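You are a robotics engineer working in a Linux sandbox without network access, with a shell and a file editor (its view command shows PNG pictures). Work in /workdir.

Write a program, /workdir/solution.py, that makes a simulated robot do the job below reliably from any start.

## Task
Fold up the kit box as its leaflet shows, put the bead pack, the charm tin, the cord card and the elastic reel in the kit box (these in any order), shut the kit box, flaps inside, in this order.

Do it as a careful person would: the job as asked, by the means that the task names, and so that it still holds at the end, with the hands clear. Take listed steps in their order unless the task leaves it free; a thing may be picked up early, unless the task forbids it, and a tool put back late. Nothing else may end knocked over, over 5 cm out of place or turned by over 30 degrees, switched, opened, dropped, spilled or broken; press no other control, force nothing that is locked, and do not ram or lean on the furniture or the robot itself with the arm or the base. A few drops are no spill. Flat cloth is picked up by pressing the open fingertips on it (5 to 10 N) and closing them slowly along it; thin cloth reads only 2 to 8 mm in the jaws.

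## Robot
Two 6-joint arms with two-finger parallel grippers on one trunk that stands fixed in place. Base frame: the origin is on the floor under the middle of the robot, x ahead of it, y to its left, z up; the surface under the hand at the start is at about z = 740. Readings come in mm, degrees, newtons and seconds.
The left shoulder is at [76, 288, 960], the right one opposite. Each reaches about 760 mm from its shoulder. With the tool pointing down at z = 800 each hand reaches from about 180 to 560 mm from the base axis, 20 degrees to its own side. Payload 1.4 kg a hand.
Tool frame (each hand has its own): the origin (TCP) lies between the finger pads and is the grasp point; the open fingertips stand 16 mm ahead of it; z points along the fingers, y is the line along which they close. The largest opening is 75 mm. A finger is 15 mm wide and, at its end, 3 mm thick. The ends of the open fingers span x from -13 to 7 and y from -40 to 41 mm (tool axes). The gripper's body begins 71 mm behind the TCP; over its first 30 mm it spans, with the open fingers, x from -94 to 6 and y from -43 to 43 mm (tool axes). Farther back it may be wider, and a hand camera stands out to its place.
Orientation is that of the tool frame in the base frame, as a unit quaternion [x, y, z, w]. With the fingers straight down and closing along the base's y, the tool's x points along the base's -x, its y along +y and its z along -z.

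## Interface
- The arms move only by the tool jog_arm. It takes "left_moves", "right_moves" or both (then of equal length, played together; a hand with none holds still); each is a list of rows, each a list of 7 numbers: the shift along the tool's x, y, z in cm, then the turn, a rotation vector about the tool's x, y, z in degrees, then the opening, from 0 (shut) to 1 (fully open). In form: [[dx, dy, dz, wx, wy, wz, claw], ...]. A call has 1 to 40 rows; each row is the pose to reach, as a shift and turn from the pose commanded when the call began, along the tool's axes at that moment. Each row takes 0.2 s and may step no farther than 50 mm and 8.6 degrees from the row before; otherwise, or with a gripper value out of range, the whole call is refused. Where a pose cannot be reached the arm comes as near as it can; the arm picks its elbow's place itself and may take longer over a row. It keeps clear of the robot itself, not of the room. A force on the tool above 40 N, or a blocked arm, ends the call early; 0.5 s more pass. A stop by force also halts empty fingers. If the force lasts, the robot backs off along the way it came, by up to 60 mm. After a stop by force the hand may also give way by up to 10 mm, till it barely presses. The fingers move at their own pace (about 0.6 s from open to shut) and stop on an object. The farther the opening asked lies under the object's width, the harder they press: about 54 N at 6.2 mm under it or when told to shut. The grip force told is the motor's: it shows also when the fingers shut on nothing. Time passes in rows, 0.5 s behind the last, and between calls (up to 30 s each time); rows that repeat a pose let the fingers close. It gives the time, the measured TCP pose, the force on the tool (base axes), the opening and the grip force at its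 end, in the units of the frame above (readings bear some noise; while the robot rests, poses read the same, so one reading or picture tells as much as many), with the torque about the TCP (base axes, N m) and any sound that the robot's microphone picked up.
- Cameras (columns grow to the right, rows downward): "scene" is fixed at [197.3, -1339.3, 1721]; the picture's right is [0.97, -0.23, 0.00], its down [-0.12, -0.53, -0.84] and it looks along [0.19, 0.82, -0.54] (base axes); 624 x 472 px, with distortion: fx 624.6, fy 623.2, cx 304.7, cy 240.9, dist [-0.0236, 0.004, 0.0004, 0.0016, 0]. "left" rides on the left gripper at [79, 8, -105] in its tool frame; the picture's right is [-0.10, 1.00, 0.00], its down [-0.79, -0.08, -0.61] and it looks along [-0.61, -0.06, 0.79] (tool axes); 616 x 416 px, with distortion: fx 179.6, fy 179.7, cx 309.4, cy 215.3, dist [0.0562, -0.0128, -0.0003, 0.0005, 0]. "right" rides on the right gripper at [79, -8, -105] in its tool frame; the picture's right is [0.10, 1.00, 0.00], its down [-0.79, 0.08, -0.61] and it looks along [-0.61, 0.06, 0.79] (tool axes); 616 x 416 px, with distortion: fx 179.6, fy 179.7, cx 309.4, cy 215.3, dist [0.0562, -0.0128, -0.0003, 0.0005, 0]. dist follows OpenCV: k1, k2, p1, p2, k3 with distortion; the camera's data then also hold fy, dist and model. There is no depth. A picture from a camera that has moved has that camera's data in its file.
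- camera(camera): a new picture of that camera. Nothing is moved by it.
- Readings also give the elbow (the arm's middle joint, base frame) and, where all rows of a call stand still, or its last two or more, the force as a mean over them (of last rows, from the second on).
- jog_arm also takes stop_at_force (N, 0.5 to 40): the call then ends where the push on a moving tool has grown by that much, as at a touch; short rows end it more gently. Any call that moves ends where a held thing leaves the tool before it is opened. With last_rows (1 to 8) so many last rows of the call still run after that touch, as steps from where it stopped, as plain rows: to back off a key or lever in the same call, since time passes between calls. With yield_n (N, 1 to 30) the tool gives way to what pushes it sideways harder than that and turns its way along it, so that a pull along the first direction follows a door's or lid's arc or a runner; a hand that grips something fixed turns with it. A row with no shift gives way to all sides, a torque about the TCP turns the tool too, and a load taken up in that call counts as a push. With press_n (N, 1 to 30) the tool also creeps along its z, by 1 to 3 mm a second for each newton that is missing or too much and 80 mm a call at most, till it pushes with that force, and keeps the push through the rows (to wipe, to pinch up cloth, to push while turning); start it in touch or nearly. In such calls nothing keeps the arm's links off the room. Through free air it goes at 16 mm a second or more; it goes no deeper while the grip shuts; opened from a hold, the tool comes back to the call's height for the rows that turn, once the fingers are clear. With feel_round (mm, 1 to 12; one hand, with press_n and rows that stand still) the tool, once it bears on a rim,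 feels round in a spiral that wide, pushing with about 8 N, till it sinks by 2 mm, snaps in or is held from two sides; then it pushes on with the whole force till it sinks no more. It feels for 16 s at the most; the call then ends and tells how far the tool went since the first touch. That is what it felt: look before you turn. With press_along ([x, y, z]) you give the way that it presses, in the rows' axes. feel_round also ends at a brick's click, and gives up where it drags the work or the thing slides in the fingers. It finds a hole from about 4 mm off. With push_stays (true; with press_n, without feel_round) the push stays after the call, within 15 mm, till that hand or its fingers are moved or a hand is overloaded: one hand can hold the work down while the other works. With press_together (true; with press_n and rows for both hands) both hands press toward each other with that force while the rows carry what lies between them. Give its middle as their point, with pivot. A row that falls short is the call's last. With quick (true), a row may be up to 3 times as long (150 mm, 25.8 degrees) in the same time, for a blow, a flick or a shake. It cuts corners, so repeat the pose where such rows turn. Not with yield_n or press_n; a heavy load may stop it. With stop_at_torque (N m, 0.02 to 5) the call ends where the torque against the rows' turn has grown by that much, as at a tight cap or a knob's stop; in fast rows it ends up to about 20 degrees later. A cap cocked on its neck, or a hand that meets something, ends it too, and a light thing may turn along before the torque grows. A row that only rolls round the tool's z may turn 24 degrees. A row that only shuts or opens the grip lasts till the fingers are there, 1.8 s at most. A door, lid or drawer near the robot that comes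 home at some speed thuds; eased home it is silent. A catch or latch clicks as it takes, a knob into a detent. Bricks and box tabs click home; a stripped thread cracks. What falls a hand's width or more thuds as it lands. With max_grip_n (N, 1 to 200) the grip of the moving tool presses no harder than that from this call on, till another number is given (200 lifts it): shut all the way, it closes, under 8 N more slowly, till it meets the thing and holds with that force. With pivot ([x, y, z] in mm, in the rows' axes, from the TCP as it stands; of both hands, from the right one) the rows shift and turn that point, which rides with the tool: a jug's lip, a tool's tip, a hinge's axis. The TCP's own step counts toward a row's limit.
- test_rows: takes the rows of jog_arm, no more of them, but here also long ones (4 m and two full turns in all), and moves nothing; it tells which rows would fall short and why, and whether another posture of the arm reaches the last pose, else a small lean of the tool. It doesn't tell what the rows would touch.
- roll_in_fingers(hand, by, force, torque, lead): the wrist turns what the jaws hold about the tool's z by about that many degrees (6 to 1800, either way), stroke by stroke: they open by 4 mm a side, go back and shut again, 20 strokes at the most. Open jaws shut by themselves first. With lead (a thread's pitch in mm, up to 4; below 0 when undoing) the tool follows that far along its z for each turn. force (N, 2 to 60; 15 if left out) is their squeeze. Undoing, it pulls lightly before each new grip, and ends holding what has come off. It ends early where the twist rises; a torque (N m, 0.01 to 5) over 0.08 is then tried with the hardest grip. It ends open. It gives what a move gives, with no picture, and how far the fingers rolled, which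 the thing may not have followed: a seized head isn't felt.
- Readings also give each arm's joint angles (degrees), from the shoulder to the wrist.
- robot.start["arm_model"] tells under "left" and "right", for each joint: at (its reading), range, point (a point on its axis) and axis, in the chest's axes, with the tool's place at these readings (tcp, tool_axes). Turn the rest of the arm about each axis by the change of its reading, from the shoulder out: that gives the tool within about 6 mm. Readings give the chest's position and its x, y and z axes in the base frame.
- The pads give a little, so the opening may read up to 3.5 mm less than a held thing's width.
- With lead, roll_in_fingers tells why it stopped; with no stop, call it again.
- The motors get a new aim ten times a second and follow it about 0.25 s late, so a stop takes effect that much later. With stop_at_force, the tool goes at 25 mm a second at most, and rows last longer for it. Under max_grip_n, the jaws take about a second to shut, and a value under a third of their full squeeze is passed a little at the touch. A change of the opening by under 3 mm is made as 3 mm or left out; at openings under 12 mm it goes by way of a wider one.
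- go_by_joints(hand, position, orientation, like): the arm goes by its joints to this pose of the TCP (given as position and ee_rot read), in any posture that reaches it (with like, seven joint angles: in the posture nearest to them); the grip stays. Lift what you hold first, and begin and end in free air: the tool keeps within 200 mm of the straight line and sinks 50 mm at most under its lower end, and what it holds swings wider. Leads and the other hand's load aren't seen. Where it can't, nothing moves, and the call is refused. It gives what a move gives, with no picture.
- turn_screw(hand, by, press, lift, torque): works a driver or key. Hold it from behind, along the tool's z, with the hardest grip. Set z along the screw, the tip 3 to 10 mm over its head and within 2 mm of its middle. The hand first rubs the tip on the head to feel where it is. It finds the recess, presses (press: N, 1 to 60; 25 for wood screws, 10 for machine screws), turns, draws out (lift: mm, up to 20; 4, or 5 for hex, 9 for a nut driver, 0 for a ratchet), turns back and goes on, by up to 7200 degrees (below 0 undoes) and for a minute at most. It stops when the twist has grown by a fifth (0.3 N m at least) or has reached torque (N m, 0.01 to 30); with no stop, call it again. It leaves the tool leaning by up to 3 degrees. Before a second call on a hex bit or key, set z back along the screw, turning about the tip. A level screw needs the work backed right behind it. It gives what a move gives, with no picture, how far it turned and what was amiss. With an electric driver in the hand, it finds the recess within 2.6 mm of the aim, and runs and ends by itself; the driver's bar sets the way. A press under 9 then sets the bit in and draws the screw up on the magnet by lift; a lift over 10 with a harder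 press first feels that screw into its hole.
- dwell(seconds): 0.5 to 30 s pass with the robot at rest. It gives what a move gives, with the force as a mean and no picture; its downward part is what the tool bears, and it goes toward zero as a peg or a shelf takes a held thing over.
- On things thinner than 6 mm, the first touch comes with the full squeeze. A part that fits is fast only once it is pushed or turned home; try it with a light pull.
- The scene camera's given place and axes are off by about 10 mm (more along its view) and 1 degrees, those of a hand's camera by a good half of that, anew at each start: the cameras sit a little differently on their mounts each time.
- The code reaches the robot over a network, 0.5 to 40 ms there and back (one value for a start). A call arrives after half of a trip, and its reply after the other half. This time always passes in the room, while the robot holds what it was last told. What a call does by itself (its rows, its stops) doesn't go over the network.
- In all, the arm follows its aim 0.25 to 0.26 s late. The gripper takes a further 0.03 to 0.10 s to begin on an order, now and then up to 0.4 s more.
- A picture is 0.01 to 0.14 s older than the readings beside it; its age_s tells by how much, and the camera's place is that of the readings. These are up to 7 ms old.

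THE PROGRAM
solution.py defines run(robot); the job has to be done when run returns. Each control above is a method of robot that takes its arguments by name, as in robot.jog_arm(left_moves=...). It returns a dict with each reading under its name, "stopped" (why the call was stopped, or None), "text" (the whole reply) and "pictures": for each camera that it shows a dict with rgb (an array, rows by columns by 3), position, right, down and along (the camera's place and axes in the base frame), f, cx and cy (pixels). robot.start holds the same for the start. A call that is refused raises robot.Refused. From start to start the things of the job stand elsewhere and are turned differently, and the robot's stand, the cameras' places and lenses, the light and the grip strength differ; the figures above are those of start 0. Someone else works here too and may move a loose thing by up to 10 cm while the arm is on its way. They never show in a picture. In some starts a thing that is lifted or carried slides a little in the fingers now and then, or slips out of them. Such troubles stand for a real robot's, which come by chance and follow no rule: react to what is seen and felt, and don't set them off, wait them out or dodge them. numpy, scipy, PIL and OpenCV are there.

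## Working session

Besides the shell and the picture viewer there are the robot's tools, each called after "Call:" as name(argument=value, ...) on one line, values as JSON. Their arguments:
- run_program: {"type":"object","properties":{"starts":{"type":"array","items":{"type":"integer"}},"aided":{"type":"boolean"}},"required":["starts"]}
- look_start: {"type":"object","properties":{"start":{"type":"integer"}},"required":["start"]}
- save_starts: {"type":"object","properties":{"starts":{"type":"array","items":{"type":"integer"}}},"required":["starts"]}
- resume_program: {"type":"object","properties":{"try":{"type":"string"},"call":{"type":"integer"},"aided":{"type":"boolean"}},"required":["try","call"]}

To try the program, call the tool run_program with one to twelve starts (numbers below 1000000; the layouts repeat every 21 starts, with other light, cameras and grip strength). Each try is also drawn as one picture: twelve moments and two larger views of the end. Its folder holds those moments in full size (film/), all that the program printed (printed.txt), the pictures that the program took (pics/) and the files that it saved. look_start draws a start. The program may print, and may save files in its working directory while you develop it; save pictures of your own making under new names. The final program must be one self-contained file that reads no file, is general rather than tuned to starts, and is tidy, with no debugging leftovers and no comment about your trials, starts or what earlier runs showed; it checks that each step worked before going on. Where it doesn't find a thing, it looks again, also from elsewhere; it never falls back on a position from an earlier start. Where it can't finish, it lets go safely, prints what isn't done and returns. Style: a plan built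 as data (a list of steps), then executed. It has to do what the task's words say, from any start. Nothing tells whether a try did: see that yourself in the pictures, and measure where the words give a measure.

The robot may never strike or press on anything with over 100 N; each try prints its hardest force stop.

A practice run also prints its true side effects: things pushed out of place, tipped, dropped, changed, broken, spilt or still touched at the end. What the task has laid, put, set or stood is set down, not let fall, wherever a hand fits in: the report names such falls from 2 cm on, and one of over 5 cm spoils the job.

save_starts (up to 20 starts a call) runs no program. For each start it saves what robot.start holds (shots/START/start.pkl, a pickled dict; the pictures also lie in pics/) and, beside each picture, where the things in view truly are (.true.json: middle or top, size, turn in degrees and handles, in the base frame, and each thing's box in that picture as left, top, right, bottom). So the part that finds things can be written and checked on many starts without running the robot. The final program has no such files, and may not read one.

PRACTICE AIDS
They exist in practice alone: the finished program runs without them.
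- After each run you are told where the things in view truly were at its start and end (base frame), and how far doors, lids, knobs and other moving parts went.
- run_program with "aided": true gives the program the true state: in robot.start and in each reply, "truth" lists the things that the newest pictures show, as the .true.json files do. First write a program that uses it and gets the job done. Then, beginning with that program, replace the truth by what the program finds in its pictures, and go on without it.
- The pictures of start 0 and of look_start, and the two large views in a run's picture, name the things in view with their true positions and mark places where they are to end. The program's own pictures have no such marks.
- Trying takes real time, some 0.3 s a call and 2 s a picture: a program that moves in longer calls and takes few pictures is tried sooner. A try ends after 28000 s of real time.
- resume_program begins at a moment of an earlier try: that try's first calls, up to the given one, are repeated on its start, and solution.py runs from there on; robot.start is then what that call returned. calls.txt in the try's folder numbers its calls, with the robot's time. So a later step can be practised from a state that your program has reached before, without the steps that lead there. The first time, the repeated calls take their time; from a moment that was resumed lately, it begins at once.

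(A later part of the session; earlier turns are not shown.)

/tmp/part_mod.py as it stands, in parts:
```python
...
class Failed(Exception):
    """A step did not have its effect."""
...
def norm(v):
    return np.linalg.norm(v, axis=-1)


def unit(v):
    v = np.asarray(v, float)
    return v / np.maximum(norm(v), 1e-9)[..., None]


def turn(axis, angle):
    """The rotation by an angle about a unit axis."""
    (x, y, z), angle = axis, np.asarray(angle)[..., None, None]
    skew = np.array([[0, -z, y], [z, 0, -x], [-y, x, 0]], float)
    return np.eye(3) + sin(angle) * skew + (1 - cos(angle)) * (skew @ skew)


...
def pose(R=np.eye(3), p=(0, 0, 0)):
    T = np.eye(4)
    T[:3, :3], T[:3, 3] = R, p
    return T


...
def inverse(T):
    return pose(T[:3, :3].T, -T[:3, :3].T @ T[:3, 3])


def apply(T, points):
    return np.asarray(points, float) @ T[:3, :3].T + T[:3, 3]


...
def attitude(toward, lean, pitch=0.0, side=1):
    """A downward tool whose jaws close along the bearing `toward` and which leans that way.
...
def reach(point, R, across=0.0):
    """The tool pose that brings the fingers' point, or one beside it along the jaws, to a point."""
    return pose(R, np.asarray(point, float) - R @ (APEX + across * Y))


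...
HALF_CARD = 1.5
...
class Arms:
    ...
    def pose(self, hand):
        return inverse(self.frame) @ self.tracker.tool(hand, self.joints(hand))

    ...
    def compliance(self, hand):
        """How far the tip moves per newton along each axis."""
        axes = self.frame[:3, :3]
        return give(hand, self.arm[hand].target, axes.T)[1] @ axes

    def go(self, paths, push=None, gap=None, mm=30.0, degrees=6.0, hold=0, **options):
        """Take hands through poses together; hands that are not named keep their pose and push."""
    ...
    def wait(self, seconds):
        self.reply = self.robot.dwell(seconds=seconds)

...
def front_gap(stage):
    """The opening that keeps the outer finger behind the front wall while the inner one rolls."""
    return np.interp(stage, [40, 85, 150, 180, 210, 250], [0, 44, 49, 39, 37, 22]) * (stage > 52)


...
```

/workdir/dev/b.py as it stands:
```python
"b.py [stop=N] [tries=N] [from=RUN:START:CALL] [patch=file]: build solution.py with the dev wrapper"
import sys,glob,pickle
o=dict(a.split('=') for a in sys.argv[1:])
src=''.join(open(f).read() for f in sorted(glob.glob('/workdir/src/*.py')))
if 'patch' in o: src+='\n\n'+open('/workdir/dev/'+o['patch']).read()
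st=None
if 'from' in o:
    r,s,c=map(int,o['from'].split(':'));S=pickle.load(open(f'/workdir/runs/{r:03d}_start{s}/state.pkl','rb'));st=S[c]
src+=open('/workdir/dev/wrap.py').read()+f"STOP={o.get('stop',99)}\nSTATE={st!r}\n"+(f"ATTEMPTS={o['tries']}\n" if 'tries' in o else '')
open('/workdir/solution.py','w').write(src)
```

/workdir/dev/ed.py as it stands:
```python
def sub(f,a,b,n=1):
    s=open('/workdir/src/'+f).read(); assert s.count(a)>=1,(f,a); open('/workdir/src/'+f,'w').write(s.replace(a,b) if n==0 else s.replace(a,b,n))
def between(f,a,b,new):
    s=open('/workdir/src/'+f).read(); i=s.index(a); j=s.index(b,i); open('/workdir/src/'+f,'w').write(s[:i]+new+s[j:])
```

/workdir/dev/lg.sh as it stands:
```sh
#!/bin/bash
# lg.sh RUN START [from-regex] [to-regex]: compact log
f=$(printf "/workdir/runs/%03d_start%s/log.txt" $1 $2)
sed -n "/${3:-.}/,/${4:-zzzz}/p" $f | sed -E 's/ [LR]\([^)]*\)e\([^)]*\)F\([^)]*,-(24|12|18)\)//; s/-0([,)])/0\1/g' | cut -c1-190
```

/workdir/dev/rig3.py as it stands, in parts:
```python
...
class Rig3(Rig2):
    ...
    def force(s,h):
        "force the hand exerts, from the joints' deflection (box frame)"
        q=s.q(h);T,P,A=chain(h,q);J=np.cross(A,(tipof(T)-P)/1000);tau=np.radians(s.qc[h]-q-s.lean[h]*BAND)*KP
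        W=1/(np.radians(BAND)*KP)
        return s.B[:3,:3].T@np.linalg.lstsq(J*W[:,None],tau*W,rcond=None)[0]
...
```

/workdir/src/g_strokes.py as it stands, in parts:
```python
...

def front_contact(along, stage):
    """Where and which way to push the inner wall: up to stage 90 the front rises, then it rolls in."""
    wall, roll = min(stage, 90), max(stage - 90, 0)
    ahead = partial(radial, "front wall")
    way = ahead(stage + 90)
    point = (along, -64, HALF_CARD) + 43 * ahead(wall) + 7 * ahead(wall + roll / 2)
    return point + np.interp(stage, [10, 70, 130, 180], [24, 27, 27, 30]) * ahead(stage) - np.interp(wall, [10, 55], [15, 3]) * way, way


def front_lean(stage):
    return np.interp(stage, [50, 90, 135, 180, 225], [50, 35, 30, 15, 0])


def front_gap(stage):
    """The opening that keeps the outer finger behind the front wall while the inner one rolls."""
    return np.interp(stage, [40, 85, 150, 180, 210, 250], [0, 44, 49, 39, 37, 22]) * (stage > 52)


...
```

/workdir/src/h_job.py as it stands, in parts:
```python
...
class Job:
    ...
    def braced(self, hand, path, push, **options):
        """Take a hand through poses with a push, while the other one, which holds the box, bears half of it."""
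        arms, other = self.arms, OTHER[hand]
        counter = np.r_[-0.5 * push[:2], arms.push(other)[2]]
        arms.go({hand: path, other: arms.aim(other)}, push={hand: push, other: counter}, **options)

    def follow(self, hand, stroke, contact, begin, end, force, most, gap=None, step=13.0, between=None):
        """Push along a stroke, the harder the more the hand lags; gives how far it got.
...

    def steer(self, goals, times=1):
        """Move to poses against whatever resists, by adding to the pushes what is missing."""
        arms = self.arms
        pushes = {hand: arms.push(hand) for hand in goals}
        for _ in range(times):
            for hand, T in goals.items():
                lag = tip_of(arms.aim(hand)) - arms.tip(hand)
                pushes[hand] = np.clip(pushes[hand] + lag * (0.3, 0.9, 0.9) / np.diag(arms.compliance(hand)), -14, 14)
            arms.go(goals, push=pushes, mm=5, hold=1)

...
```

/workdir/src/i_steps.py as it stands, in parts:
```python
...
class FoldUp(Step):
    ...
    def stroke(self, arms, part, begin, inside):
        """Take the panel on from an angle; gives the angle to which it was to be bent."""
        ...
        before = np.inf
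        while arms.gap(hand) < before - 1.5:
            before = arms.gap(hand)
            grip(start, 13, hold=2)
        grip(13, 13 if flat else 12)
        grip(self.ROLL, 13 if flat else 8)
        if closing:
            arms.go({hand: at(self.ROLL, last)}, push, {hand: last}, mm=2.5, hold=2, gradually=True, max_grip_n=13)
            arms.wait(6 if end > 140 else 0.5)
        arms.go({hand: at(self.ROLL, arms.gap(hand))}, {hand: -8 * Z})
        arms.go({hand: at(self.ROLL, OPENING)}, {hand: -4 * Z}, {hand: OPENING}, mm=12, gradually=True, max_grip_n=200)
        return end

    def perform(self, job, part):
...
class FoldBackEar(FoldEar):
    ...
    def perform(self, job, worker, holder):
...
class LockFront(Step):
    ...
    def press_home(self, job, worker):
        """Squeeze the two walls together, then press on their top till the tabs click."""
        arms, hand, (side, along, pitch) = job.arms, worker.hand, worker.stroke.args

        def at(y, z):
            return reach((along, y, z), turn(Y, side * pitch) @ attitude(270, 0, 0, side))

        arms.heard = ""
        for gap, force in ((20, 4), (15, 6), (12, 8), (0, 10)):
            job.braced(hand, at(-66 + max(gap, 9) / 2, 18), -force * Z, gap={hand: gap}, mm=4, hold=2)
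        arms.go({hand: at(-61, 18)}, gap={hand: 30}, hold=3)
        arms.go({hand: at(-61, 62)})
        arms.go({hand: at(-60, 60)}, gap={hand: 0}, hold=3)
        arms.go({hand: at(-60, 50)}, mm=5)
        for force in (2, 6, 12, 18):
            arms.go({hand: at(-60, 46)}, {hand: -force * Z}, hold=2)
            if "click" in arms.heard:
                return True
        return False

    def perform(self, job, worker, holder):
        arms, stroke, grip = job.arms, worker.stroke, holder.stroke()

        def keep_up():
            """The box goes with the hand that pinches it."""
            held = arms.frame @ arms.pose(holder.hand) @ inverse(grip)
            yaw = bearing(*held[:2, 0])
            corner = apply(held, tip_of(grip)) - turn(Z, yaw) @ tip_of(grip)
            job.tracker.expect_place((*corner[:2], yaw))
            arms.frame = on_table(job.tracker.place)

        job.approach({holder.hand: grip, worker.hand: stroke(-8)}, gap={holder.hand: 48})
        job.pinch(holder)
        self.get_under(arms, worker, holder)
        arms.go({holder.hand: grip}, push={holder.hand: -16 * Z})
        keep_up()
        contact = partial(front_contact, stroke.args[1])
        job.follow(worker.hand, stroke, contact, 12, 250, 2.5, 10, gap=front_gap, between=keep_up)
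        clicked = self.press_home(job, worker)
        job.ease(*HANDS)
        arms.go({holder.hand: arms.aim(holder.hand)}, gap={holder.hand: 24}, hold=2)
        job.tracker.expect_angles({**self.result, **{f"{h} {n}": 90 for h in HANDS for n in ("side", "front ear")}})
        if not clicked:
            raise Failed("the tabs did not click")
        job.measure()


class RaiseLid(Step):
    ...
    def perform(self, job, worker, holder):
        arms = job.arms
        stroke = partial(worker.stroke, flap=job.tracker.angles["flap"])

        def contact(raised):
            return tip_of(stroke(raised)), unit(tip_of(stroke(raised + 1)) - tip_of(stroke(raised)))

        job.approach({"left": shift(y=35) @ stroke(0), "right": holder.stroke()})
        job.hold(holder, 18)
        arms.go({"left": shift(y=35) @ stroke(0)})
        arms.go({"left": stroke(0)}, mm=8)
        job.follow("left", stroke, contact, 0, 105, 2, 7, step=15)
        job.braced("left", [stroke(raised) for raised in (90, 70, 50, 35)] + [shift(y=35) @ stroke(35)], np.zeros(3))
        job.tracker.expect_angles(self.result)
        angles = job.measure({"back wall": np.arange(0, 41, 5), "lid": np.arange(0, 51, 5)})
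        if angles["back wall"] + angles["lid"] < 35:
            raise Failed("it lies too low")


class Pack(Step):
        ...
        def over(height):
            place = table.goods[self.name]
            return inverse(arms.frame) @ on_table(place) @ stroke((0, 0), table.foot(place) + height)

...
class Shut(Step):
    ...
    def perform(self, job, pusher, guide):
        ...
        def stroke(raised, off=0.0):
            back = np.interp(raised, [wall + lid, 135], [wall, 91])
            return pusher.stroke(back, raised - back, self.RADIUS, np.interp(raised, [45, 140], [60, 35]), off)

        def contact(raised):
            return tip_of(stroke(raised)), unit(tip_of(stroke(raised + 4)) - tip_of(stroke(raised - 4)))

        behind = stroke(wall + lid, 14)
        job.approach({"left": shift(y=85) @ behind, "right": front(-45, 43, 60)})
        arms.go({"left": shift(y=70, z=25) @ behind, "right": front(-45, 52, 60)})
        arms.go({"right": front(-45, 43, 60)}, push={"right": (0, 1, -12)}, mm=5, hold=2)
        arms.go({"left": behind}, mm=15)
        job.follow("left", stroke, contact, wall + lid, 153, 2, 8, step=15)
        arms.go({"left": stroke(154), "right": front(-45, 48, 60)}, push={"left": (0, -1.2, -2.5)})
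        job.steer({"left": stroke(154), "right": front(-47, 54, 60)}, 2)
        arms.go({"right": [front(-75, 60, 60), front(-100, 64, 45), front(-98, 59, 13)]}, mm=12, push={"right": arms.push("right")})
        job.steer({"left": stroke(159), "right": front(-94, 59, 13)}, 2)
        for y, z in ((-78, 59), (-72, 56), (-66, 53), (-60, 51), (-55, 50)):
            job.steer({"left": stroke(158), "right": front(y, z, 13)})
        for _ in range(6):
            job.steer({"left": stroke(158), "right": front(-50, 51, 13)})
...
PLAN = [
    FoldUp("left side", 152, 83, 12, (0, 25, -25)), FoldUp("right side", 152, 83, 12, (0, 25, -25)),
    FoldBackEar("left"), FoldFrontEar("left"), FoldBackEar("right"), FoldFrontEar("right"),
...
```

```bash
cd /workdir; grep -l click runs/*/printed.txt runs/*/log.txt 2>/dev/null | head; grep -n "^def " dev/ops.py
```

```text
runs/029_start19/printed.txt
runs/058_start0/printed.txt
runs/058_start18/printed.txt
runs/059_start0/printed.txt
runs/058_start0/log.txt
runs/058_start18/log.txt
runs/059_start0/log.txt
1:def drag(g,h,goal,at=(0,0),N=6,b=90,l=0,az=0):
9:def front_ear(g,h,s):
19:def back_ear(g,h,s):
29:def side_grip(s,y=15,x=96.5,z=20,b=X): return hand([s*x,y,z],[0,0,-1],b)
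30:def carry(g,h,T,goal,n=8):
33:def front_path(a,phi,r=24):
37:def follow(g,h,T):
41:def trace(g,h,path,s0,s1,step,f,fmax,holder=None,grip=None,N=18,tag=''):
55:def front_path(s,x=10,pitch=15):
62:def wing_tool(s,a,blade,p,r,y=186,nut=False,side=0):
65:def truebox(g):
71:def fold_tool(name,a,blade,p,r,nut=False,back=0):
75:def place(x,y,yaw,t=0,r=0,z=4):
106:def fold_flat(H,name,at,fork,nut,at2=None,at3=None,top=135):
```

```bash
cd /workdir && sed -n 33,61p dev/ops.py; cut -c1-260 runs/026_start19/printed.txt | tail -42
```

```text
def front_path(a,phi,r=24):
    "contact point and its push direction for wall angle a, inner wall turned phi"
    d=lambda t:np.array([0,-cs(t)[0],cs(t)[1]]);n=d(a+phi+90)
    return np.array([35,-64,1.5])+43*d(a)+7*d(a+phi/2)+r*d(a+phi)-3*n,n
def follow(g,h,T):
    "box frame from the hand that grips it at T (box frame)"
    M=g.true(h)@inv(T);yaw=np.degrees(np.arctan2(M[1,0],M[0,0]));p=tipof(g.true(h))-Rz(yaw)@tipof(T)
    g.B=pose(Rz(yaw),[p[0],p[1],740])
def trace(g,h,path,s0,s1,step,f,fmax,holder=None,grip=None,N=18,tag=''):
    "path(s)->(contact point, push direction, hand pose, gap)"
    s=s0;stall=0;T0=None
    for i in range(40):
        b=min(s+step,s1);p,n,T,gap=path(b);n=unit(n+path(s)[1]);kw={h:T};F={h:f*n}
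        if holder: kw[holder]=inv(g.B)@g.aim[holder];F[holder]=np.array([-f*n[0]*.5,-f*n[1]*.5,-N])
        g.go(**kw,F=F,claw={h:gap/75},mm=6)
        if holder: follow(g,holder,grip)
        q=(inv(g.B)@g.true(h)@inv(T)@[*p,1])[:3];S=np.arange(s-20,b+25,1.);D=[np.linalg.norm(path(t)[0]-q) for t in S];c=S[np.argmin(D)]
        print(f'{tag} aim{b:.0f} got{c:.0f} off{q-path(c)[0]} f{f:.1f} g{g.r[h+"_finger_gap"]:.0f}',' '.join(f"{k[0]}{k.split()[-1][0]}={g.ang[k]:.0f}" for k in g.watch),(inv(g.B)@[*g.box['centre'],1])[:3])
        stall=stall+1 if c<s+step/4 and f>=fmax else 0
        f=np.clip(f+(p-q)@n*.25+.2,0,fmax);s=c
        if s>s1-4 or stall>1: break
    return s
def front_path(s,x=10,pitch=15):
    a=min(s,90);phi=s-a;r=np.interp(a,[10,70],[24,31])
    d=lambda t:np.array([0,-cs(t)[0],cs(t)[1]]);n=d(a+phi+90)
    p=np.array([x,-64,1.5])+43*d(a)+7*d(a+phi/2)+r*d(a+phi)-np.interp(a,[10,55],[15,3])*n
    l=np.interp(s,[50,90,135,180,225],[50,35,30,15,0]);gap=max(0,min((phi-10)*1.2,(p[1]-1.5+67.5)/cs(l)[0]+max(0,90-phi)*.5));gap*=gap>12
    R=Ry(-pitch*np.clip((s-50)/80,0,1))@frame(lean(l,270),XF)
    return p,n,hand(p,R[:,2],R[:,0],y=gap/2+1.5,xo=4),gap
lifted t200 l tip [-100.5   15.3   43.4] e [-1.5  0.7 -0.4] F [ 2.4 -1.4 -1.9] g 2 r tip [   9.6 -169.8    6. ] e [-0.4 -0.8 -1.8] F [-3.6 -2.6  4.1] g 0 | rfe=84 lfe=83 rs=80 ls=86 rbe=90 bw=2 lbe=88 rlw=1 l=1 | [-3.  -0.5 20. ] -11.0 6
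lowered t203 l tip [-105.1   13.    19.4] e [-6.1  1.4 -0.6] F [-5.4  5.2  7. ] g 2 r tip [   9.5 -138.1    8.1] e [-0.5  2.9  1.3] F [-2.1 -2.7 -1. ] g 0 | iw=5 wt=6 fw=11 rfe=84 lfe=84 rs=80 ls=91 rbe=90 lbe=88 rlw=1 l=1 | [-6.4  1.9  2. ] -10.0 
wall aim25 got26 off[2.3 0.8 0.6] f2.5 g0 fw=17 wt=8 iw=7 rs=80 [0.6 0.3 2. ]
wall aim39 got38 off[ 2.5  0.6 -0.4] f2.1 g0 fw=28 wt=9 iw=7 rs=80 [0.6 0.3 1. ]
wall aim51 got50 off[0.3 0.1 0.8] f2.7 g0 fw=40 wt=8 iw=7 rs=80 [0.4 0.3 4. ]
wall aim63 got65 off[-1.4 -1.   0.5] f3.1 g0 fw=55 wt=8 iw=7 rs=80 [0.3 0.4 3. ]
wall aim78 got79 off[-1.7 -0.8  0.9] f2.8 g0 fw=70 wt=8 iw=7 rs=80 [0.2 0.4 3. ]
wall aim90 got91 off[-1.4  0.  -0. ] f2.7 g0 fw=82 wt=8 iw=6 rs=80 [0.1 0.4 1. ]
== wall up t211 | iw=6 wt=8 fw=82 rfe=88 lfe=89 rs=80 ls=91 rbe=90 lbe=88 rlw=1 | [0.1 0.4 1. ] -10.0 
roll aim105 got107 off[-5.5 -0.  -0.4] f4.0 g0 fw=89 wt=7 iw=6 rs=80 [0.1 0.5 1. ]
roll aim121 got118 off[-5.5 -1.4 -4.1] f3.9 g25 fw=91 wt=11 iw=9 rs=80 [0.1 0.5 1. ]
roll aim132 got129 off[-6.3 -1.1 -1.8] f4.5 g39 fw=91 wt=17 iw=12 rs=80 [0.1 0.4 1. ]
roll aim143 got141 off[-6.4  0.1  0.1] f5.1 g50 fw=91 wt=28 iw=13 rs=80 [-0.   0.2  1. ]
roll aim155 got159 off[-6.3 -0.4 -0.3] f5.6 g50 fw=91 wt=45 iw=13 rs=80 [-0.1  0.2  1. ]
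roll aim173 got177 off[-6.4 -1.3 -0.1] f5.2 g43 fw=91 wt=59 iw=15 rs=82 [-0.1 -0.   1. ]
roll aim191 got204 off[-7.  -8.6  1.9] f4.8 g39 fw=82 wt=94 iw=14 rs=90 [-0.2 -0.4  1. ]
roll aim218 got209 off[ -7.3 -11.1   3.7] f3.5 g36 fw=82 wt=93 iw=17 rs=90 [ 0.2 -0.2  1. ]
roll aim223 got210 off[ -7.5 -11.5   4. ] f4.3 g34 fw=82 wt=92 iw=18 rs=90 [0.2 0.1 1. ]
roll aim224 got211 off[ -7.4 -12.1   4.4] f5.5 g34 fw=82 wt=92 iw=19 rs=90 [0.1 0.  1. ]
roll aim225 got214 off[ -7.6 -12.4   5.4] f6.6 g34 fw=82 wt=91 iw=20 rs=90 [ 0.  -0.1  1. ]
roll aim228 got216 off[ -6.9 -12.8   6. ] f7.5 g32 fw=82 wt=91 iw=21 rs=90 [ 0.1 -0.3  1. ]
roll aim230 got220 off[ -6.1 -12.8   7.2] f8.4 g31 fw=82 wt=89 iw=25 rs=90 [-0.3  0.1  1. ]
roll aim234 got248 off[-5.6 -5.4  8.6] f9.2 g29 fw=87 wt=81 iw=69 rs=90 [-0.  -0.8  1. ]
== rolled t224 | iw=70 wt=83 fw=88 rfe=89 lfe=90 rs=90 ls=92 rbe=90 lbe=88 rlw=1 | [-0.  -0.8  1. ] -10.0 
squeezed t226 r tip [ 14.7 -60.6  16.4] e [ 0.8 -0.6  0.4] F [ 3.8  4.4 -0.2] g 8 | iw=111 wt=69 fw=90 rfe=90 lfe=90 rs=88 ls=91 rbe=90 lbe=88 rlw=1 | [ 1.9 -0.4  2. ] -10.0 
== squeezed t226 | iw=111 wt=69 fw=90 rfe=90 lfe=90 rs=88 ls=91 rbe=90 lbe=88 rlw=1 | [ 1.9 -0.4  2. ] -10.0 
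opened t228 r tip [ 16.9 -57.5  16.9] e [3.  2.5 0.9] F [ 1.4  3.2 -0.6] g 37 | iw=84 wt=67 fw=87 rfe=89 lfe=90 rs=88 ls=91 rbe=90 lbe=88 rlw=1 | [ 1.9 -0.4  1. ] -10.0 
```

```bash
cd /workdir && python3 - <<'E'
import sys; sys.path.insert(0,'dev')
from ed import *
between('g_strokes.py','def front_contact(','def front_lean(','''def front_contact(along, stage):
    """Where and which way to push the inner wall: up to stage 90 the front rises, then it rolls in."""
    wall, top = min(stage, 90), np.interp(stage, [90, 115, 195, 270], [90, 104, 180, 171])
    ahead = partial(radial, "front wall")
    way, radius = ahead(stage + 90), np.interp(stage, [10, 70, 100], [24, 30, 33])
    point = (along, -64, HALF_CARD) + 43 * ahead(wall) + 7 * ahead(min(stage, top)) + radius * ahead(stage)
    return point - np.interp(wall, [10, 55], [15, 3]) * way, way


def front_force(stage):
    return np.interp(stage, [100, 120, 190, 215], [2.5, 5, 5, 8])


''')
sub('g_strokes.py','[40, 85, 150, 180, 210, 250], [0, 44, 49, 39, 37, 22]','[40, 85, 150, 180, 210, 250], [0, 44, 50, 43, 39, 22]')
between('h_job.py','    def follow(','    def steer(','''    def follow(self, hand, stroke, contact, force, begin, end, gap=None, between=None, step=13.0):
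        """Push along a stroke, the harder the more the hand lags; gives how far it got.

        For each stage of the stroke, `contact` tells the point that is pushed and which way, and `force` how hard.
        """
        arms, at, stalls, extra, aside = self.arms, begin, 0, 0.0, 0.0
        for _ in range(30):
            aim = min(at + step, end)
            point, way = contact(aim)
            way = unit(way + contact(at)[1])
            across = unit(np.cross(way, np.cross(contact(at + 30)[1], contact(at - 30)[1])))
            self.braced(hand, stroke(aim), (force(aim) + extra) * way + aside * across,
                        gap=gap and {hand: gap(aim)}, mm=6, gradually=True)
            if between:
                between()
            got = apply(arms.pose(hand) @ inverse(stroke(aim)), point)
            stages = np.arange(at - 20, aim + 25)
            reached = stages[np.argmin([norm(contact(stage)[0] - got) for stage in stages])]
            stalls = stalls + 1 if reached < at + step / 4 and extra >= 6 else 0
            soft = arms.compliance(hand)
            extra = np.clip(extra + 1.1 * (point - got) @ way / (way @ soft @ way) + 0.2, -2, 6)
            aside = np.clip(aside + 0.45 * (contact(reached)[0] - got) @ across / (across @ soft @ across), -3, 3)
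            at = reached
            if at > end - 4 or stalls > 1:
                break
        return at

''')
sub('i_steps.py','job.follow(worker.hand, stroke, contact, 12, 250, 2.5, 10, gap=front_gap, between=keep_up)','job.follow(worker.hand, stroke, contact, front_force, 12, 250, front_gap, keep_up)')
sub('i_steps.py','job.follow("left", stroke, contact, 0, 105, 2, 7, step=15)','job.follow("left", stroke, contact, lambda raised: 2.0, 0, 105, step=15)')
sub('i_steps.py','job.follow("left", stroke, contact, wall + lid, 153, 2, 8, step=15)','job.follow("left", stroke, contact, lambda raised: 2.0, wall + lid, 153, step=15)')
sub('i_steps.py','side", 152, 83','side", 160, 85',0)
sub('i_steps.py','arms.wait(6 if','arms.wait(12 if')
E
python3 dev/b.py tries=1 stop=7 from=58:0:183
```

```text
(no output)
```

Call:
resume_program(try="058_start0", call=183, aided=true)

```text
start 0: the program ran to its end; ended at 320 s after 48 calls; force stops 0; side effects: none; picture: runs/060_start0/film.png
truly, at the start (base frame, mm): kit box middle [427.0, 132.0, 741.0], turned -103.0 degrees; bead pack middle [616.0, -187.0, 754.0], turned 91.0 degrees; kit box inside top [428.0, 132.0, 743.0], turned -103.0 degrees; charm tin middle [546.0, -188.0, 754.0], turned 91.0 degrees; cord card middle [471.0, -190.0, 754.0], turned 91.0 degrees; elastic reel middle [396.0, -191.0, 754.0], turned 91.0 degrees; kit box right front ear middle [315.0, 37.0, 741.0], turned to -0.0 degrees (shut 90.0, open 0.0); kit box front wall middle [343.0, 151.0, 741.0], turned to -0.0 degrees (shut 90.0, open 0.0); kit box wall top middle [319.0, 157.0, 741.0], turned to -0.0 degrees (shut 90.0, open 0.0); kit box inner wall middle [295.0, 162.0, 741.0], turned to 0.0 degrees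 (shut 90.0, open 0.0); kit box right side middle [401.0, 17.0, 741.0], turned to 0.0 degrees (shut 90.0, open 0.0); kit box right back ear middle [484.0, -1.0, 741.0], turned to 0.0 degrees (shut 90.0, open 0.0); kit box back wall middle [510.0, 114.0, 741.0], turned to -0.0 degrees (shut 90.0, open 0.0); kit box left front ear middle [367.0, 267.0, 741.0], turned to -0.0 degrees (shut 90.0, open 0.0); kit box left side middle [453.0, 248.0, 741.0], turned to 0.0 degrees (shut 90.0, open 0.0); kit box left back ear middle [536.0, 229.0, 741.0], turned to 0.0 degrees (shut 90.0, open 0.0)
truly, at the end (base frame, mm): kit box middle [382.0, 136.0, 742.0], turned -4.0 degrees; bead pack middle [616.0, -187.0, 754.0], turned 91.0 degrees; kit box inside top [382.0, 137.0, 743.0], turned -4.0 degrees; charm tin middle [546.0, -188.0, 754.0], turned 91.0 degrees; cord card middle [471.0, -190.0, 754.0], turned 91.0 degrees; elastic reel middle [396.0, -191.0, 754.0], turned 91.0 degrees; kit box inner wall middle [376.0, 62.0, 794.0], turned to 45.5 degrees (shut 90.0, open 0.0); kit box wall top middle [375.0, 45.0, 778.0], turned to 48.3 degrees (shut 90.0, open 0.0); kit box left side middle [283.0, 143.0, 763.0], turned to 82.3 degrees (shut 90.0, open 0.0); kit box front wall middle [376.0, 58.0, 758.0], turned to 49.7 degrees (shut 90.0, open 0.0); kit box left back ear middle [311.0, 206.0, 766.0], turned to 80.5 degrees (shut 90.0, open 0.0); kit box right front ear middle [452.0, 68.0, 768.0], turned to 86.6 degrees (shut 90.0, open 0.0); kit box left front ear middle [305.0, 78.0, 766.0], turned to 85.2 degrees (shut 90.0, open 0.0); kit box right side middle [483.0, 128.0, 763.0], turned to 77.2 degrees (shut 90.0, open 0.0); kit box right back ear middle [464.0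, 190.0, 768.0], turned to 89.9 degrees (shut 90.0, open 0.0); kit box back wall middle [388.0, 221.0, 742.0], turned to -0.0 degrees (shut 90.0, open 0.0)
truly, parts that move: kit box right front ear turns from 90 (shut) to 0 (open) degrees: -0 at the start, -0 to 114.1 on the way, 86.6 at the end; kit box front wall turns from 90 (shut) to 0 (open) degrees: -0 at the start, -0 to 91.2 on the way, 49.7 at the end; kit box wall top turns from 90 (shut) to 0 (open) degrees: -0 at the start, -0 to 86.7 on the way, 48.3 at the end; kit box inner wall turns from 90 (shut) to 0 (open) degrees: 0 at the start, 0 to 88.2 on the way, 45.5 at the end; kit box right side turns from 90 (shut) to 0 (open) degrees: 0 at the start, 0 to 92.2 on the way, 77.2 at the end; kit box right back ear turns from 90 (shut) to 0 (open) degrees: 0 at the start, 0 to 90 on the way, 89.9 at the end; kit box back wall turns from 90 (shut) to 0 (open) degrees: -0 at the start, -0 to 1.1 on the way, -0 at the end; kit box left front ear turns from 90 (shut) to 0 (open) degrees: -0 at the start, -0 to 102.4 on the way, 85.2 at the end
raise and lock the front wall: the tabs did not click
Giving up: the tabs did not click. Not done: raise and lock the front wall; fold up the flap; fold up the left
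```

```bash
cd /workdir && cat > dev/lf.sh <<'E'
#!/bin/bash
# lf.sh RUN START [from]: LockFront log without the holder
/workdir/dev/lg.sh $1 $2 "${3:-get_under}" '^== 7\|FAILED' | sed -E 's/ [LR]\([^)]*\)e\([^)]*\)F\(-?[0-9],[-0-9]*,-16\)g2G5[0-9]//; s/^([0-9]+) p[0-9]+\//\1 /; s/follow //' | cut -c1-150
E
chmod +x dev/lf.sh; dev/lf.sh 60 0 '^197'
```

```text
197 R(10,-108,65)e(1,1,2)F(0,2,1)g25 fw=57 box(-1,2,2;1;t2)
198 R(12,-96,69)e(2,2,1)F(0,3,0)g39 fw=72
199 R(14,-84,69)e(3,0,-1)F(0,2,-1)g45 fw=83
200 R(15,-73,69)e(3,3,-1)F(0,3,-2)g45 rfe=91 fw=90 lfe=90
201 R(16,-66,68)e(3,1,1)F(0,3,-3)g48 rfe=94 wt=16 iw=13 lfe=94
202 R(16,-60,65)e(3,0,3)F(0,3,-4)g48 rfe=97 wt=24 lfe=101
203 R(15,-53,59)e(3,4,0)F(0,3,-6)g48 rfe=103 wt=41
204 R(15,-48,52)e(4,3,0)F(0,1,-5)g48G1 rfe=110 wt=57 RS=77
205 R(14,-46,47)e(4,1,2)F(0,0,-6)g44G1 rfe=114 wt=70 RS=83
206 R(15,-45,40)e(5,1,1)F(0,-1,-6)g42 wt=84 RS=90 lfe=91
207 R(15,-48,41)e(5,-2,7)F(0,-3,-7)g42 wt=87
208 R(15,-49,42)e(6,-3,9)F(0,-3,-9)g42G1
209 R(15,-49,42)e(6,-3,9)F(0,-3,-11)g42G1 box(-2,-1,-1;0;t0)
210 R(16,-49,42)e(6,-3,8)F(0,-3,-11)g42
211 followg42
212 press_hom R(13,-50,39)e(3,6,21)F(0,0,-4)g21G15 rfe=102 wt=56 iw=74 RS=92 lfe=100
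213 press_hom R(14,-54,38)e(4,4,20)F(0,0,-6)g16G3 rfe=89 fw=88 wt=79 RS=88 lfe=90 !! stopped in row 2 (right hand): the held thing left the tool; 
214 press_hom/get_in_st R(15,-55,38)e(5,4,20)F(0,0,-6)g15G4 !! stopped (right hand): the held thing left the tool; the commanded pose is now the measu
215 press_hom/get_in_st R(15,-55,38)e(5,4,20)F(0,0,-6)g15G4
216 press_hom R(14,-55,35)e(4,4,17)F(0,0,-6)g15G4 fw=89 wt=84
217 press_hom R(15,-55,34)e(5,5,16)F(0,0,-8)g13G13 rfe=92 wt=81 iw=82
218 press_hom R(16,-55,34)e(6,6,16)F(0,0,-10)g12G54 wt=77 iw=88
219 press_hom R(13,-50,30)e(3,11,12)g30 rfe=89 fw=86 wt=70 iw=66
220 press_hom R(9,-61,60)e(-1,0,-2)g30 rfe=85 fw=60 wt=53 iw=49 RS=78
221 press_hom R(10,-59,62)e(0,1,2) fw=44 iw=51 lfe=88
222 press_hom R(13,-56,57)e(3,4,7) wt=57 iw=55
223 press_hom R(13,-52,55)e(3,8,9)F(0,0,-2) rfe=94 fw=47 iw=57 RS=80
224 press_hom R(13,-52,49)e(3,8,3)F(0,0,-6) rfe=98 fw=45 wt=62 iw=62 RS=88
225 press_hom
226 press_hom
227 ease L(-95,15,16)e(1,0,0)g2G54 R(13,-50,51)e(-1,2,-1) fw=47 iw=59 RS=85
228 p1699 L(-95,14,17)e(1,0,1)g24 LS=87
   FAILED the tabs did not click
```

```bash
cd /workdir && python3 - <<'E'
import sys; sys.path.insert(0,'dev')
from ed import *
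between('i_steps.py','''        """Squeeze the two walls together''','''        arms.go({hand: at(-61, 18)}''','''        """Shut the jaws on both walls, which levers the inner one over the ears; then press till the tabs click."""
        arms, hand, (side, along, pitch) = job.arms, worker.hand, worker.stroke.args

        def at(y, z):
            return reach((along, y, z), turn(Y, side * pitch) @ attitude(270, 0, 0, side))

        arms.heard = ""
        for gap, z, force in ((36, 32, 8), (29, 26, 8), (24, 22, 8), (27, 16, 7), (20, 14, 4), (14, 14, 4), (0, 14, 6)):
            job.braced(hand, at(-66 + max(gap, 9) / 2, z), -force * Z, gap={hand: gap}, mm=4, hold=2, max_grip_n=25)
''')
sub('i_steps.py','arms.go({hand: at(-61, 18)}, gap={hand: 30}, hold=3)','arms.go({hand: at(-61, 18)}, gap={hand: 30}, hold=3, max_grip_n=200)')
sub('i_steps.py','front_force, 12, 250,','front_force, 12, 198,')
E
python3 dev/b.py tries=1 stop=7 from=58:0:183
```

```text
(no output)
```

Call:
resume_program(try="058_start0", call=183, aided=true)

```text
start 0: the program ran to its end; ended at 322 s after 48 calls; force stops 0; side effects: none; picture: runs/061_start0/film.png
truly, at the start (base frame, mm): kit box middle [427.0, 132.0, 741.0], turned -103.0 degrees; bead pack middle [616.0, -187.0, 754.0], turned 91.0 degrees; kit box inside top [428.0, 132.0, 743.0], turned -103.0 degrees; charm tin middle [546.0, -188.0, 754.0], turned 91.0 degrees; cord card middle [471.0, -190.0, 754.0], turned 91.0 degrees; elastic reel middle [396.0, -191.0, 754.0], turned 91.0 degrees; kit box right front ear middle [315.0, 37.0, 741.0], turned to -0.0 degrees (shut 90.0, open 0.0); kit box front wall middle [343.0, 151.0, 741.0], turned to -0.0 degrees (shut 90.0, open 0.0);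 kit box wall top middle [319.0, 157.0, 741.0], turned to -0.0 degrees (shut 90.0, open 0.0); kit box inner wall middle [295.0, 162.0, 741.0], turned to 0.0 degrees (shut 90.0, open 0.0); kit box right side middle [401.0, 17.0, 741.0], turned to 0.0 degrees (shut 90.0, open 0.0); kit box right back ear middle [484.0, -1.0, 741.0], turned to 0.0 degrees (shut 90.0, open 0.0); kit box back wall middle [510.0, 114.0, 741.0], turned to -0.0 degrees (shut 90.0, open 0.0); kit box left front ear middle [367.0, 267.0, 741.0], turned to -0.0 degrees (shut 90.0, open 0.0); kit box left side middle [453.0, 248.0, 741.0], turned to 0.0 degrees (shut 90.0, open 0.0); kit box left back ear middle [536.0, 229.0, 741.0], turned to 0.0 degrees (shut 90.0, open 0.0)
truly, at the end (base frame, mm): kit box middle [382.0, 141.0, 742.0], turned -4.0 degrees; bead pack middle [616.0, -187.0, 754.0], turned 91.0 degrees; kit box inside top [382.0, 143.0, 743.0], turned -4.0 degrees; charm tin middle [546.0, -188.0, 754.0], turned 91.0 degrees; cord card middle [471.0, -190.0, 754.0], turned 91.0 degrees; elastic reel middle [396.0, -191.0, 754.0], turned 91.0 degrees; kit box inner wall middle [376.0, 62.0, 801.0], turned to 6.3 degrees (shut 90.0, open 0.0); kit box wall top middle [375.0, 52.0, 779.0], turned to 55.6 degrees (shut 90.0, open 0.0); kit box left side middle [283.0, 149.0, 763.0], turned to 82.2 degrees (shut 90.0, open 0.0); kit box front wall middle [376.0, 64.0, 759.0], turned to 52.0 degrees (shut 90.0, open 0.0); kit box left back ear middle [312.0, 212.0, 766.0], turned to 80.5 degrees (shut 90.0, open 0.0); kit box right front ear middle [452.0, 73.0, 768.0], turned to 86.4 degrees (shut 90.0, open 0.0); kit box left front ear middle [305.0, 84.0, 766.0], turned to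 85.1 degrees (shut 90.0, open 0.0); kit box right side middle [483.0, 133.0, 763.0], turned to 77.2 degrees (shut 90.0, open 0.0); kit box back wall middle [389.0, 227.0, 742.0], turned to -0.0 degrees (shut 90.0, open 0.0); kit box right back ear middle [464.0, 196.0, 768.0], turned to 89.9 degrees (shut 90.0, open 0.0)
truly, parts that move: kit box right front ear turns from 90 (shut) to 0 (open) degrees: -0 at the start, -0 to 113.8 on the way, 86.4 at the end; kit box front wall turns from 90 (shut) to 0 (open) degrees: -0 at the start, -0 to 91.2 on the way, 52 at the end; kit box wall top turns from 90 (shut) to 0 (open) degrees: -0 at the start, -0 to 99.4 on the way, 55.6 at the end; kit box inner wall turns from 90 (shut) to 0 (open) degrees: 0 at the start, 0 to 18.5 on the way, 6.3 at the end; kit box right side turns from 90 (shut) to 0 (open) degrees: 0 at the start, 0 to 91.9 on the way, 77.2 at the end; kit box right back ear turns from 90 (shut) to 0 (open) degrees: 0 at the start, 0 to 90 on the way, 89.9 at the end; kit box back wall turns from 90 (shut) to 0 (open) degrees: -0 at the start, -0 to 1 on the way, -0 at the end; kit box left front ear turns from 90 (shut) to 0 (open) degrees: -0 at the start, -0 to 102.6 on the way, 85.1 at the end
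raise and lock the front wall: the tabs did not click
Giving up: the tabs did not click. Not done: raise and lock the front wall; fold up the flap; fold up the left
```

```bash
cd /workdir && dev/lf.sh 61 0 '^205'
```

```text
205 R(15,-46,47)e(4,1,3)F(0,-1,-6)g43G1 rfe=114 wt=70 RS=83
206 R(14,-47,39)e(5,-1,0)F(0,-1,-7)g43G1 wt=86 RS=92 lfe=97
207 R(14,-47,41)e(4,-1,8)F(0,-3,-7)g40G1 lfe=90
208 R(16,-48,42)e(6,-2,9)F(0,-3,-9)g40
209 R(16,-48,42)e(7,-2,8)F(0,-3,-11)g40G2
210 R(16,-49,42)e(6,-3,8)F(0,-3,-11)g40G1
211 followg41G1 rfe=112
212 press_hom L(-96,14,16)e(-6,3,-3)F(0,0,-16)g2G28 R(12,-44,44)e(2,4,12)F(0,0,-8)g36
213 press_hom L(-96,14,16)e(-6,2,-3)F(0,0,-16)g2G29 R(13,-47,44)e(3,5,18)F(0,0,-8)g33G18
214 press_hom L(-96,14,16)e(-6,3,-3)F(0,0,-16)g2G28 R(14,-48,45)e(4,6,23)F(0,0,-8)g30G21 rfe=110 iw=15
215 press_hom L(-96,14,16)e(-6,3,-3)F(0,0,-16)g2G28 R(14,-48,45)e(4,5,29)F(0,0,-7)g30G20
216 press_hom L(-96,14,16)e(-6,3,-3)F(0,0,-16)g2G29 R(14,-49,45)e(4,7,31)F(0,0,-4)g28G22 rfe=108 iw=17
217 press_hom L(-96,14,16)e(-6,3,-3)F(0,0,-16)g2G29 R(14,-49,45)e(4,10,31)F(0,0,-4)g26G22
218 press_hom L(-96,14,16)e(-6,3,-3)F(0,0,-16)g2G28 R(15,-50,45)e(5,12,31)F(0,0,-6)g25G22
219 press_hom L(-96,14,16)e(-6,2,-3)F(0,0,-16)g2G29 R(14,-51,43)e(4,10,25)g30 rfe=105 wt=90 iw=14
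220 press_hom L(-96,14,16)e(-6,2,-3)F(0,0,-16)g2G29 R(10,-63,63)e(0,-2,1)g30 rfe=88 fw=77 wt=65 iw=8 RS=79
221 press_hom L(-96,14,16)e(-6,2,-3)F(0,0,-16)g2G29 R(11,-64,65)e(1,-4,5) fw=64 wt=63 RS=77
222 press_hom L(-97,14,16)e(-6,3,-3)F(0,0,-16)g2G29 R(12,-64,58)e(2,-4,8) fw=69 wt=67
223 press_hom L(-97,14,16)e(-6,3,-3)F(0,0,-16)g2G29 R(12,-62,55)e(2,-2,9)F(0,0,-2) fw=67 wt=77
224 press_hom L(-97,14,16)e(-6,3,-3)F(0,0,-16)g2G28 R(13,-62,52)e(3,-2,6)F(0,0,-6) rfe=92 fw=65 wt=87 iw=10 RS=82
225 press_hom L(-97,14,16)e(-6,3,-3)F(0,0,-16)g2G28 fw=61 wt=99 RS=90 lfe=88
226 press_hom L(-96,14,16)e(-6,3,-3)F(0,0,-16)g2G28
227 ease L(-96,14,17)e(1,0,0)g2G28 R(12,-65,52)e(-3,-1,2) rfe=89 wt=84 RS=78
228 p1699 L(-97,15,16)e(-1,1,0)g24 lfe=85 LS=82
   FAILED the tabs did not click
```

```bash
cd /workdir && python3 - <<'E'
import sys; sys.path.insert(0,'dev')
from ed import *
between('i_steps.py','    def press_home(','''    def perform(self, job, worker, holder):
        arms, stroke, grip''','''    @staticmethod
    def upright(worker, y, z):
        side, along, pitch = worker.stroke.args
        return reach((along, y, z), turn(Y, side * pitch) @ attitude(270, 0, 0, side))

    def roll(self, job, worker, between):
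        """Push the front up and over.  Where the inner wall lands on an ear, shutting the jaws levers it past."""
        hand, stroke, begin = worker.hand, worker.stroke, 12
        for _ in range(3):
            contact = partial(front_contact, stroke.args[1])
            stage = job.follow(hand, stroke, contact, front_force, begin, 250, front_gap, between)
            if stage > 235:
                return
            if stage < 165:
                break
            begin = 185
            job.braced(hand, self.upright(worker, -57, 36), -5 * Z, gap={hand: 17}, mm=4, hold=3)
            job.braced(hand, stroke(begin), np.zeros(3), gap={hand: front_gap(begin)}, mm=5, hold=1, gradually=True)
        raise Failed("the inner wall does not go over")

    def press_home(self, job, worker):
        """Squeeze the two walls together, then press on their top till the tabs click."""
        arms, hand, at = job.arms, worker.hand, partial(self.upright, worker)
        arms.heard = ""
        for gap, force in ((20, 4), (15, 6), (12, 8), (0, 10)):
            job.braced(hand, at(-66 + max(gap, 9) / 2, 18), -force * Z, gap={hand: gap}, mm=4, hold=2)
        arms.go({hand: at(-61, 18)}, gap={hand: 30}, hold=3)
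        arms.go({hand: at(-61, 62)})
        arms.go({hand: at(-60, 60)}, gap={hand: 0}, hold=3)
        arms.go({hand: at(-60, 50)}, mm=5)
        for force in (2, 6, 12, 18):
            arms.go({hand: at(-60, 46)}, {hand: -force * Z}, hold=2)
            if "click" in arms.heard:
                return True
        return False

''')
between('i_steps.py','''        contact = partial(front_contact, stroke.args[1])
        job.follow(worker''','        clicked =','''        self.roll(job, worker, keep_up)
''')
E
python3 dev/b.py tries=1 stop=7 from=58:0:183
```

```text
(no output)
```

Call:
resume_program(try="058_start0", call=183, aided=true)

```text
start 0: the program ran to its end; ended at 324 s after 53 calls; force stops 0; side effects: none; picture: runs/062_start0/film.png
truly, at the start (base frame, mm): kit box middle [427.0, 132.0, 741.0], turned -103.0 degrees; bead pack middle [616.0, -187.0, 754.0], turned 91.0 degrees; kit box inside top [428.0, 132.0, 743.0], turned -103.0 degrees; charm tin middle [546.0, -188.0, 754.0], turned 91.0 degrees; cord card middle [471.0, -190.0, 754.0], turned 91.0 degrees; elastic reel middle [396.0, -191.0, 754.0], turned 91.0 degrees; kit box right front ear middle [315.0, 37.0, 741.0], turned to -0.0 degrees (shut 90.0, open 0.0); kit box front wall middle [343.0, 151.0, 741.0], turned to -0.0 degrees (shut 90.0, open 0.0); kit box wall top middle [319.0, 157.0, 741.0], turned to -0.0 degrees (shut 90.0, open 0.0); kit box inner wall middle [295.0, 162.0, 741.0], turned to 0.0 degrees (shut 90.0, open 0.0); kit box right side middle [401.0, 17.0, 741.0], turned to 0.0 degrees (shut 90.0, open 0.0); kit box right back ear middle [484.0, -1.0, 741.0], turned to 0.0 degrees (shut 90.0, open 0.0); kit box back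 wall middle [510.0, 114.0, 741.0], turned to -0.0 degrees (shut 90.0, open 0.0); kit box left front ear middle [367.0, 267.0, 741.0], turned to -0.0 degrees (shut 90.0, open 0.0); kit box left side middle [453.0, 248.0, 741.0], turned to 0.0 degrees (shut 90.0, open 0.0); kit box left back ear middle [536.0, 229.0, 741.0], turned to 0.0 degrees (shut 90.0, open 0.0)
truly, at the end (base frame, mm): kit box middle [380.0, 132.0, 742.0], turned -6.0 degrees; bead pack middle [616.0, -187.0, 754.0], turned 91.0 degrees; kit box inside top [380.0, 133.0, 743.0], turned -6.0 degrees; charm tin middle [546.0, -188.0, 754.0], turned 91.0 degrees; cord card middle [471.0, -190.0, 754.0], turned 91.0 degrees; elastic reel middle [396.0, -191.0, 754.0], turned 91.0 degrees; kit box wall top middle [374.0, 71.0, 785.0], turned to 80.8 degrees (shut 90.0, open 0.0); kit box inner wall middle [374.0, 75.0, 764.0], turned to 98.1 degrees (shut 90.0, open 0.0); kit box front wall middle [373.0, 68.0, 763.0], turned to 89.4 degrees (shut 90.0, open 0.0); kit box left side middle [284.0, 141.0, 763.0], turned to 90.7 degrees (shut 90.0, open 0.0); kit box left back ear middle [315.0, 203.0, 763.0], turned to 80.5 degrees (shut 90.0, open 0.0); kit box left front ear middle [305.0, 78.0, 763.0], turned to 89.6 degrees (shut 90.0, open 0.0); kit box right side middle [476.0, 122.0, 763.0], turned to 88.6 degrees (shut 90.0, open 0.0); kit box back wall middle [388.0, 217.0, 741.0], turned to -0.0 degrees (shut 90.0, open 0.0); kit box right back ear middle [458.0, 185.0, 763.0], turned to 89.9 degrees (shut 90.0, open 0.0); kit box left lid wing middle [289.0, 311.0, 742.0], turned to 0.4 degrees (shut 90.0, open 0.0)
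truly, parts that move: kit box right front ear turns from 90 (shut) to 0 (open) degrees: -0 at the start, -0 to 114.6 on the way, 89.5 at the end; kit box front wall turns from 90 (shut) to 0 (open) degrees: -0 at the start, -0 to 91.3 on the way, 89.4 at the end; kit box wall top turns from 90 (shut) to 0 (open) degrees: -0 at the start, -0 to 86.6 on the way, 80.8 at the end; kit box inner wall turns from 90 (shut) to 0 (open) degrees: 0 at the start, 0 to 107.1 on the way, 98.1 at the end; kit box right side turns from 90 (shut) to 0 (open) degrees: 0 at the start, 0 to 91.9 on the way, 88.6 at the end; kit box right back ear turns from 90 (shut) to 0 (open) degrees: 0 at the start, 0 to 90 on the way, 89.9 at the end; kit box back wall turns from 90 (shut) to 0 (open) degrees: -0 at the start, -0 to 1.1 on the way, -0 at the end; kit box left front ear turns from 90 (shut) to 0 (open) degrees: -0 at the start, -0 to 104.5 on the way, 89.6 at the end
```

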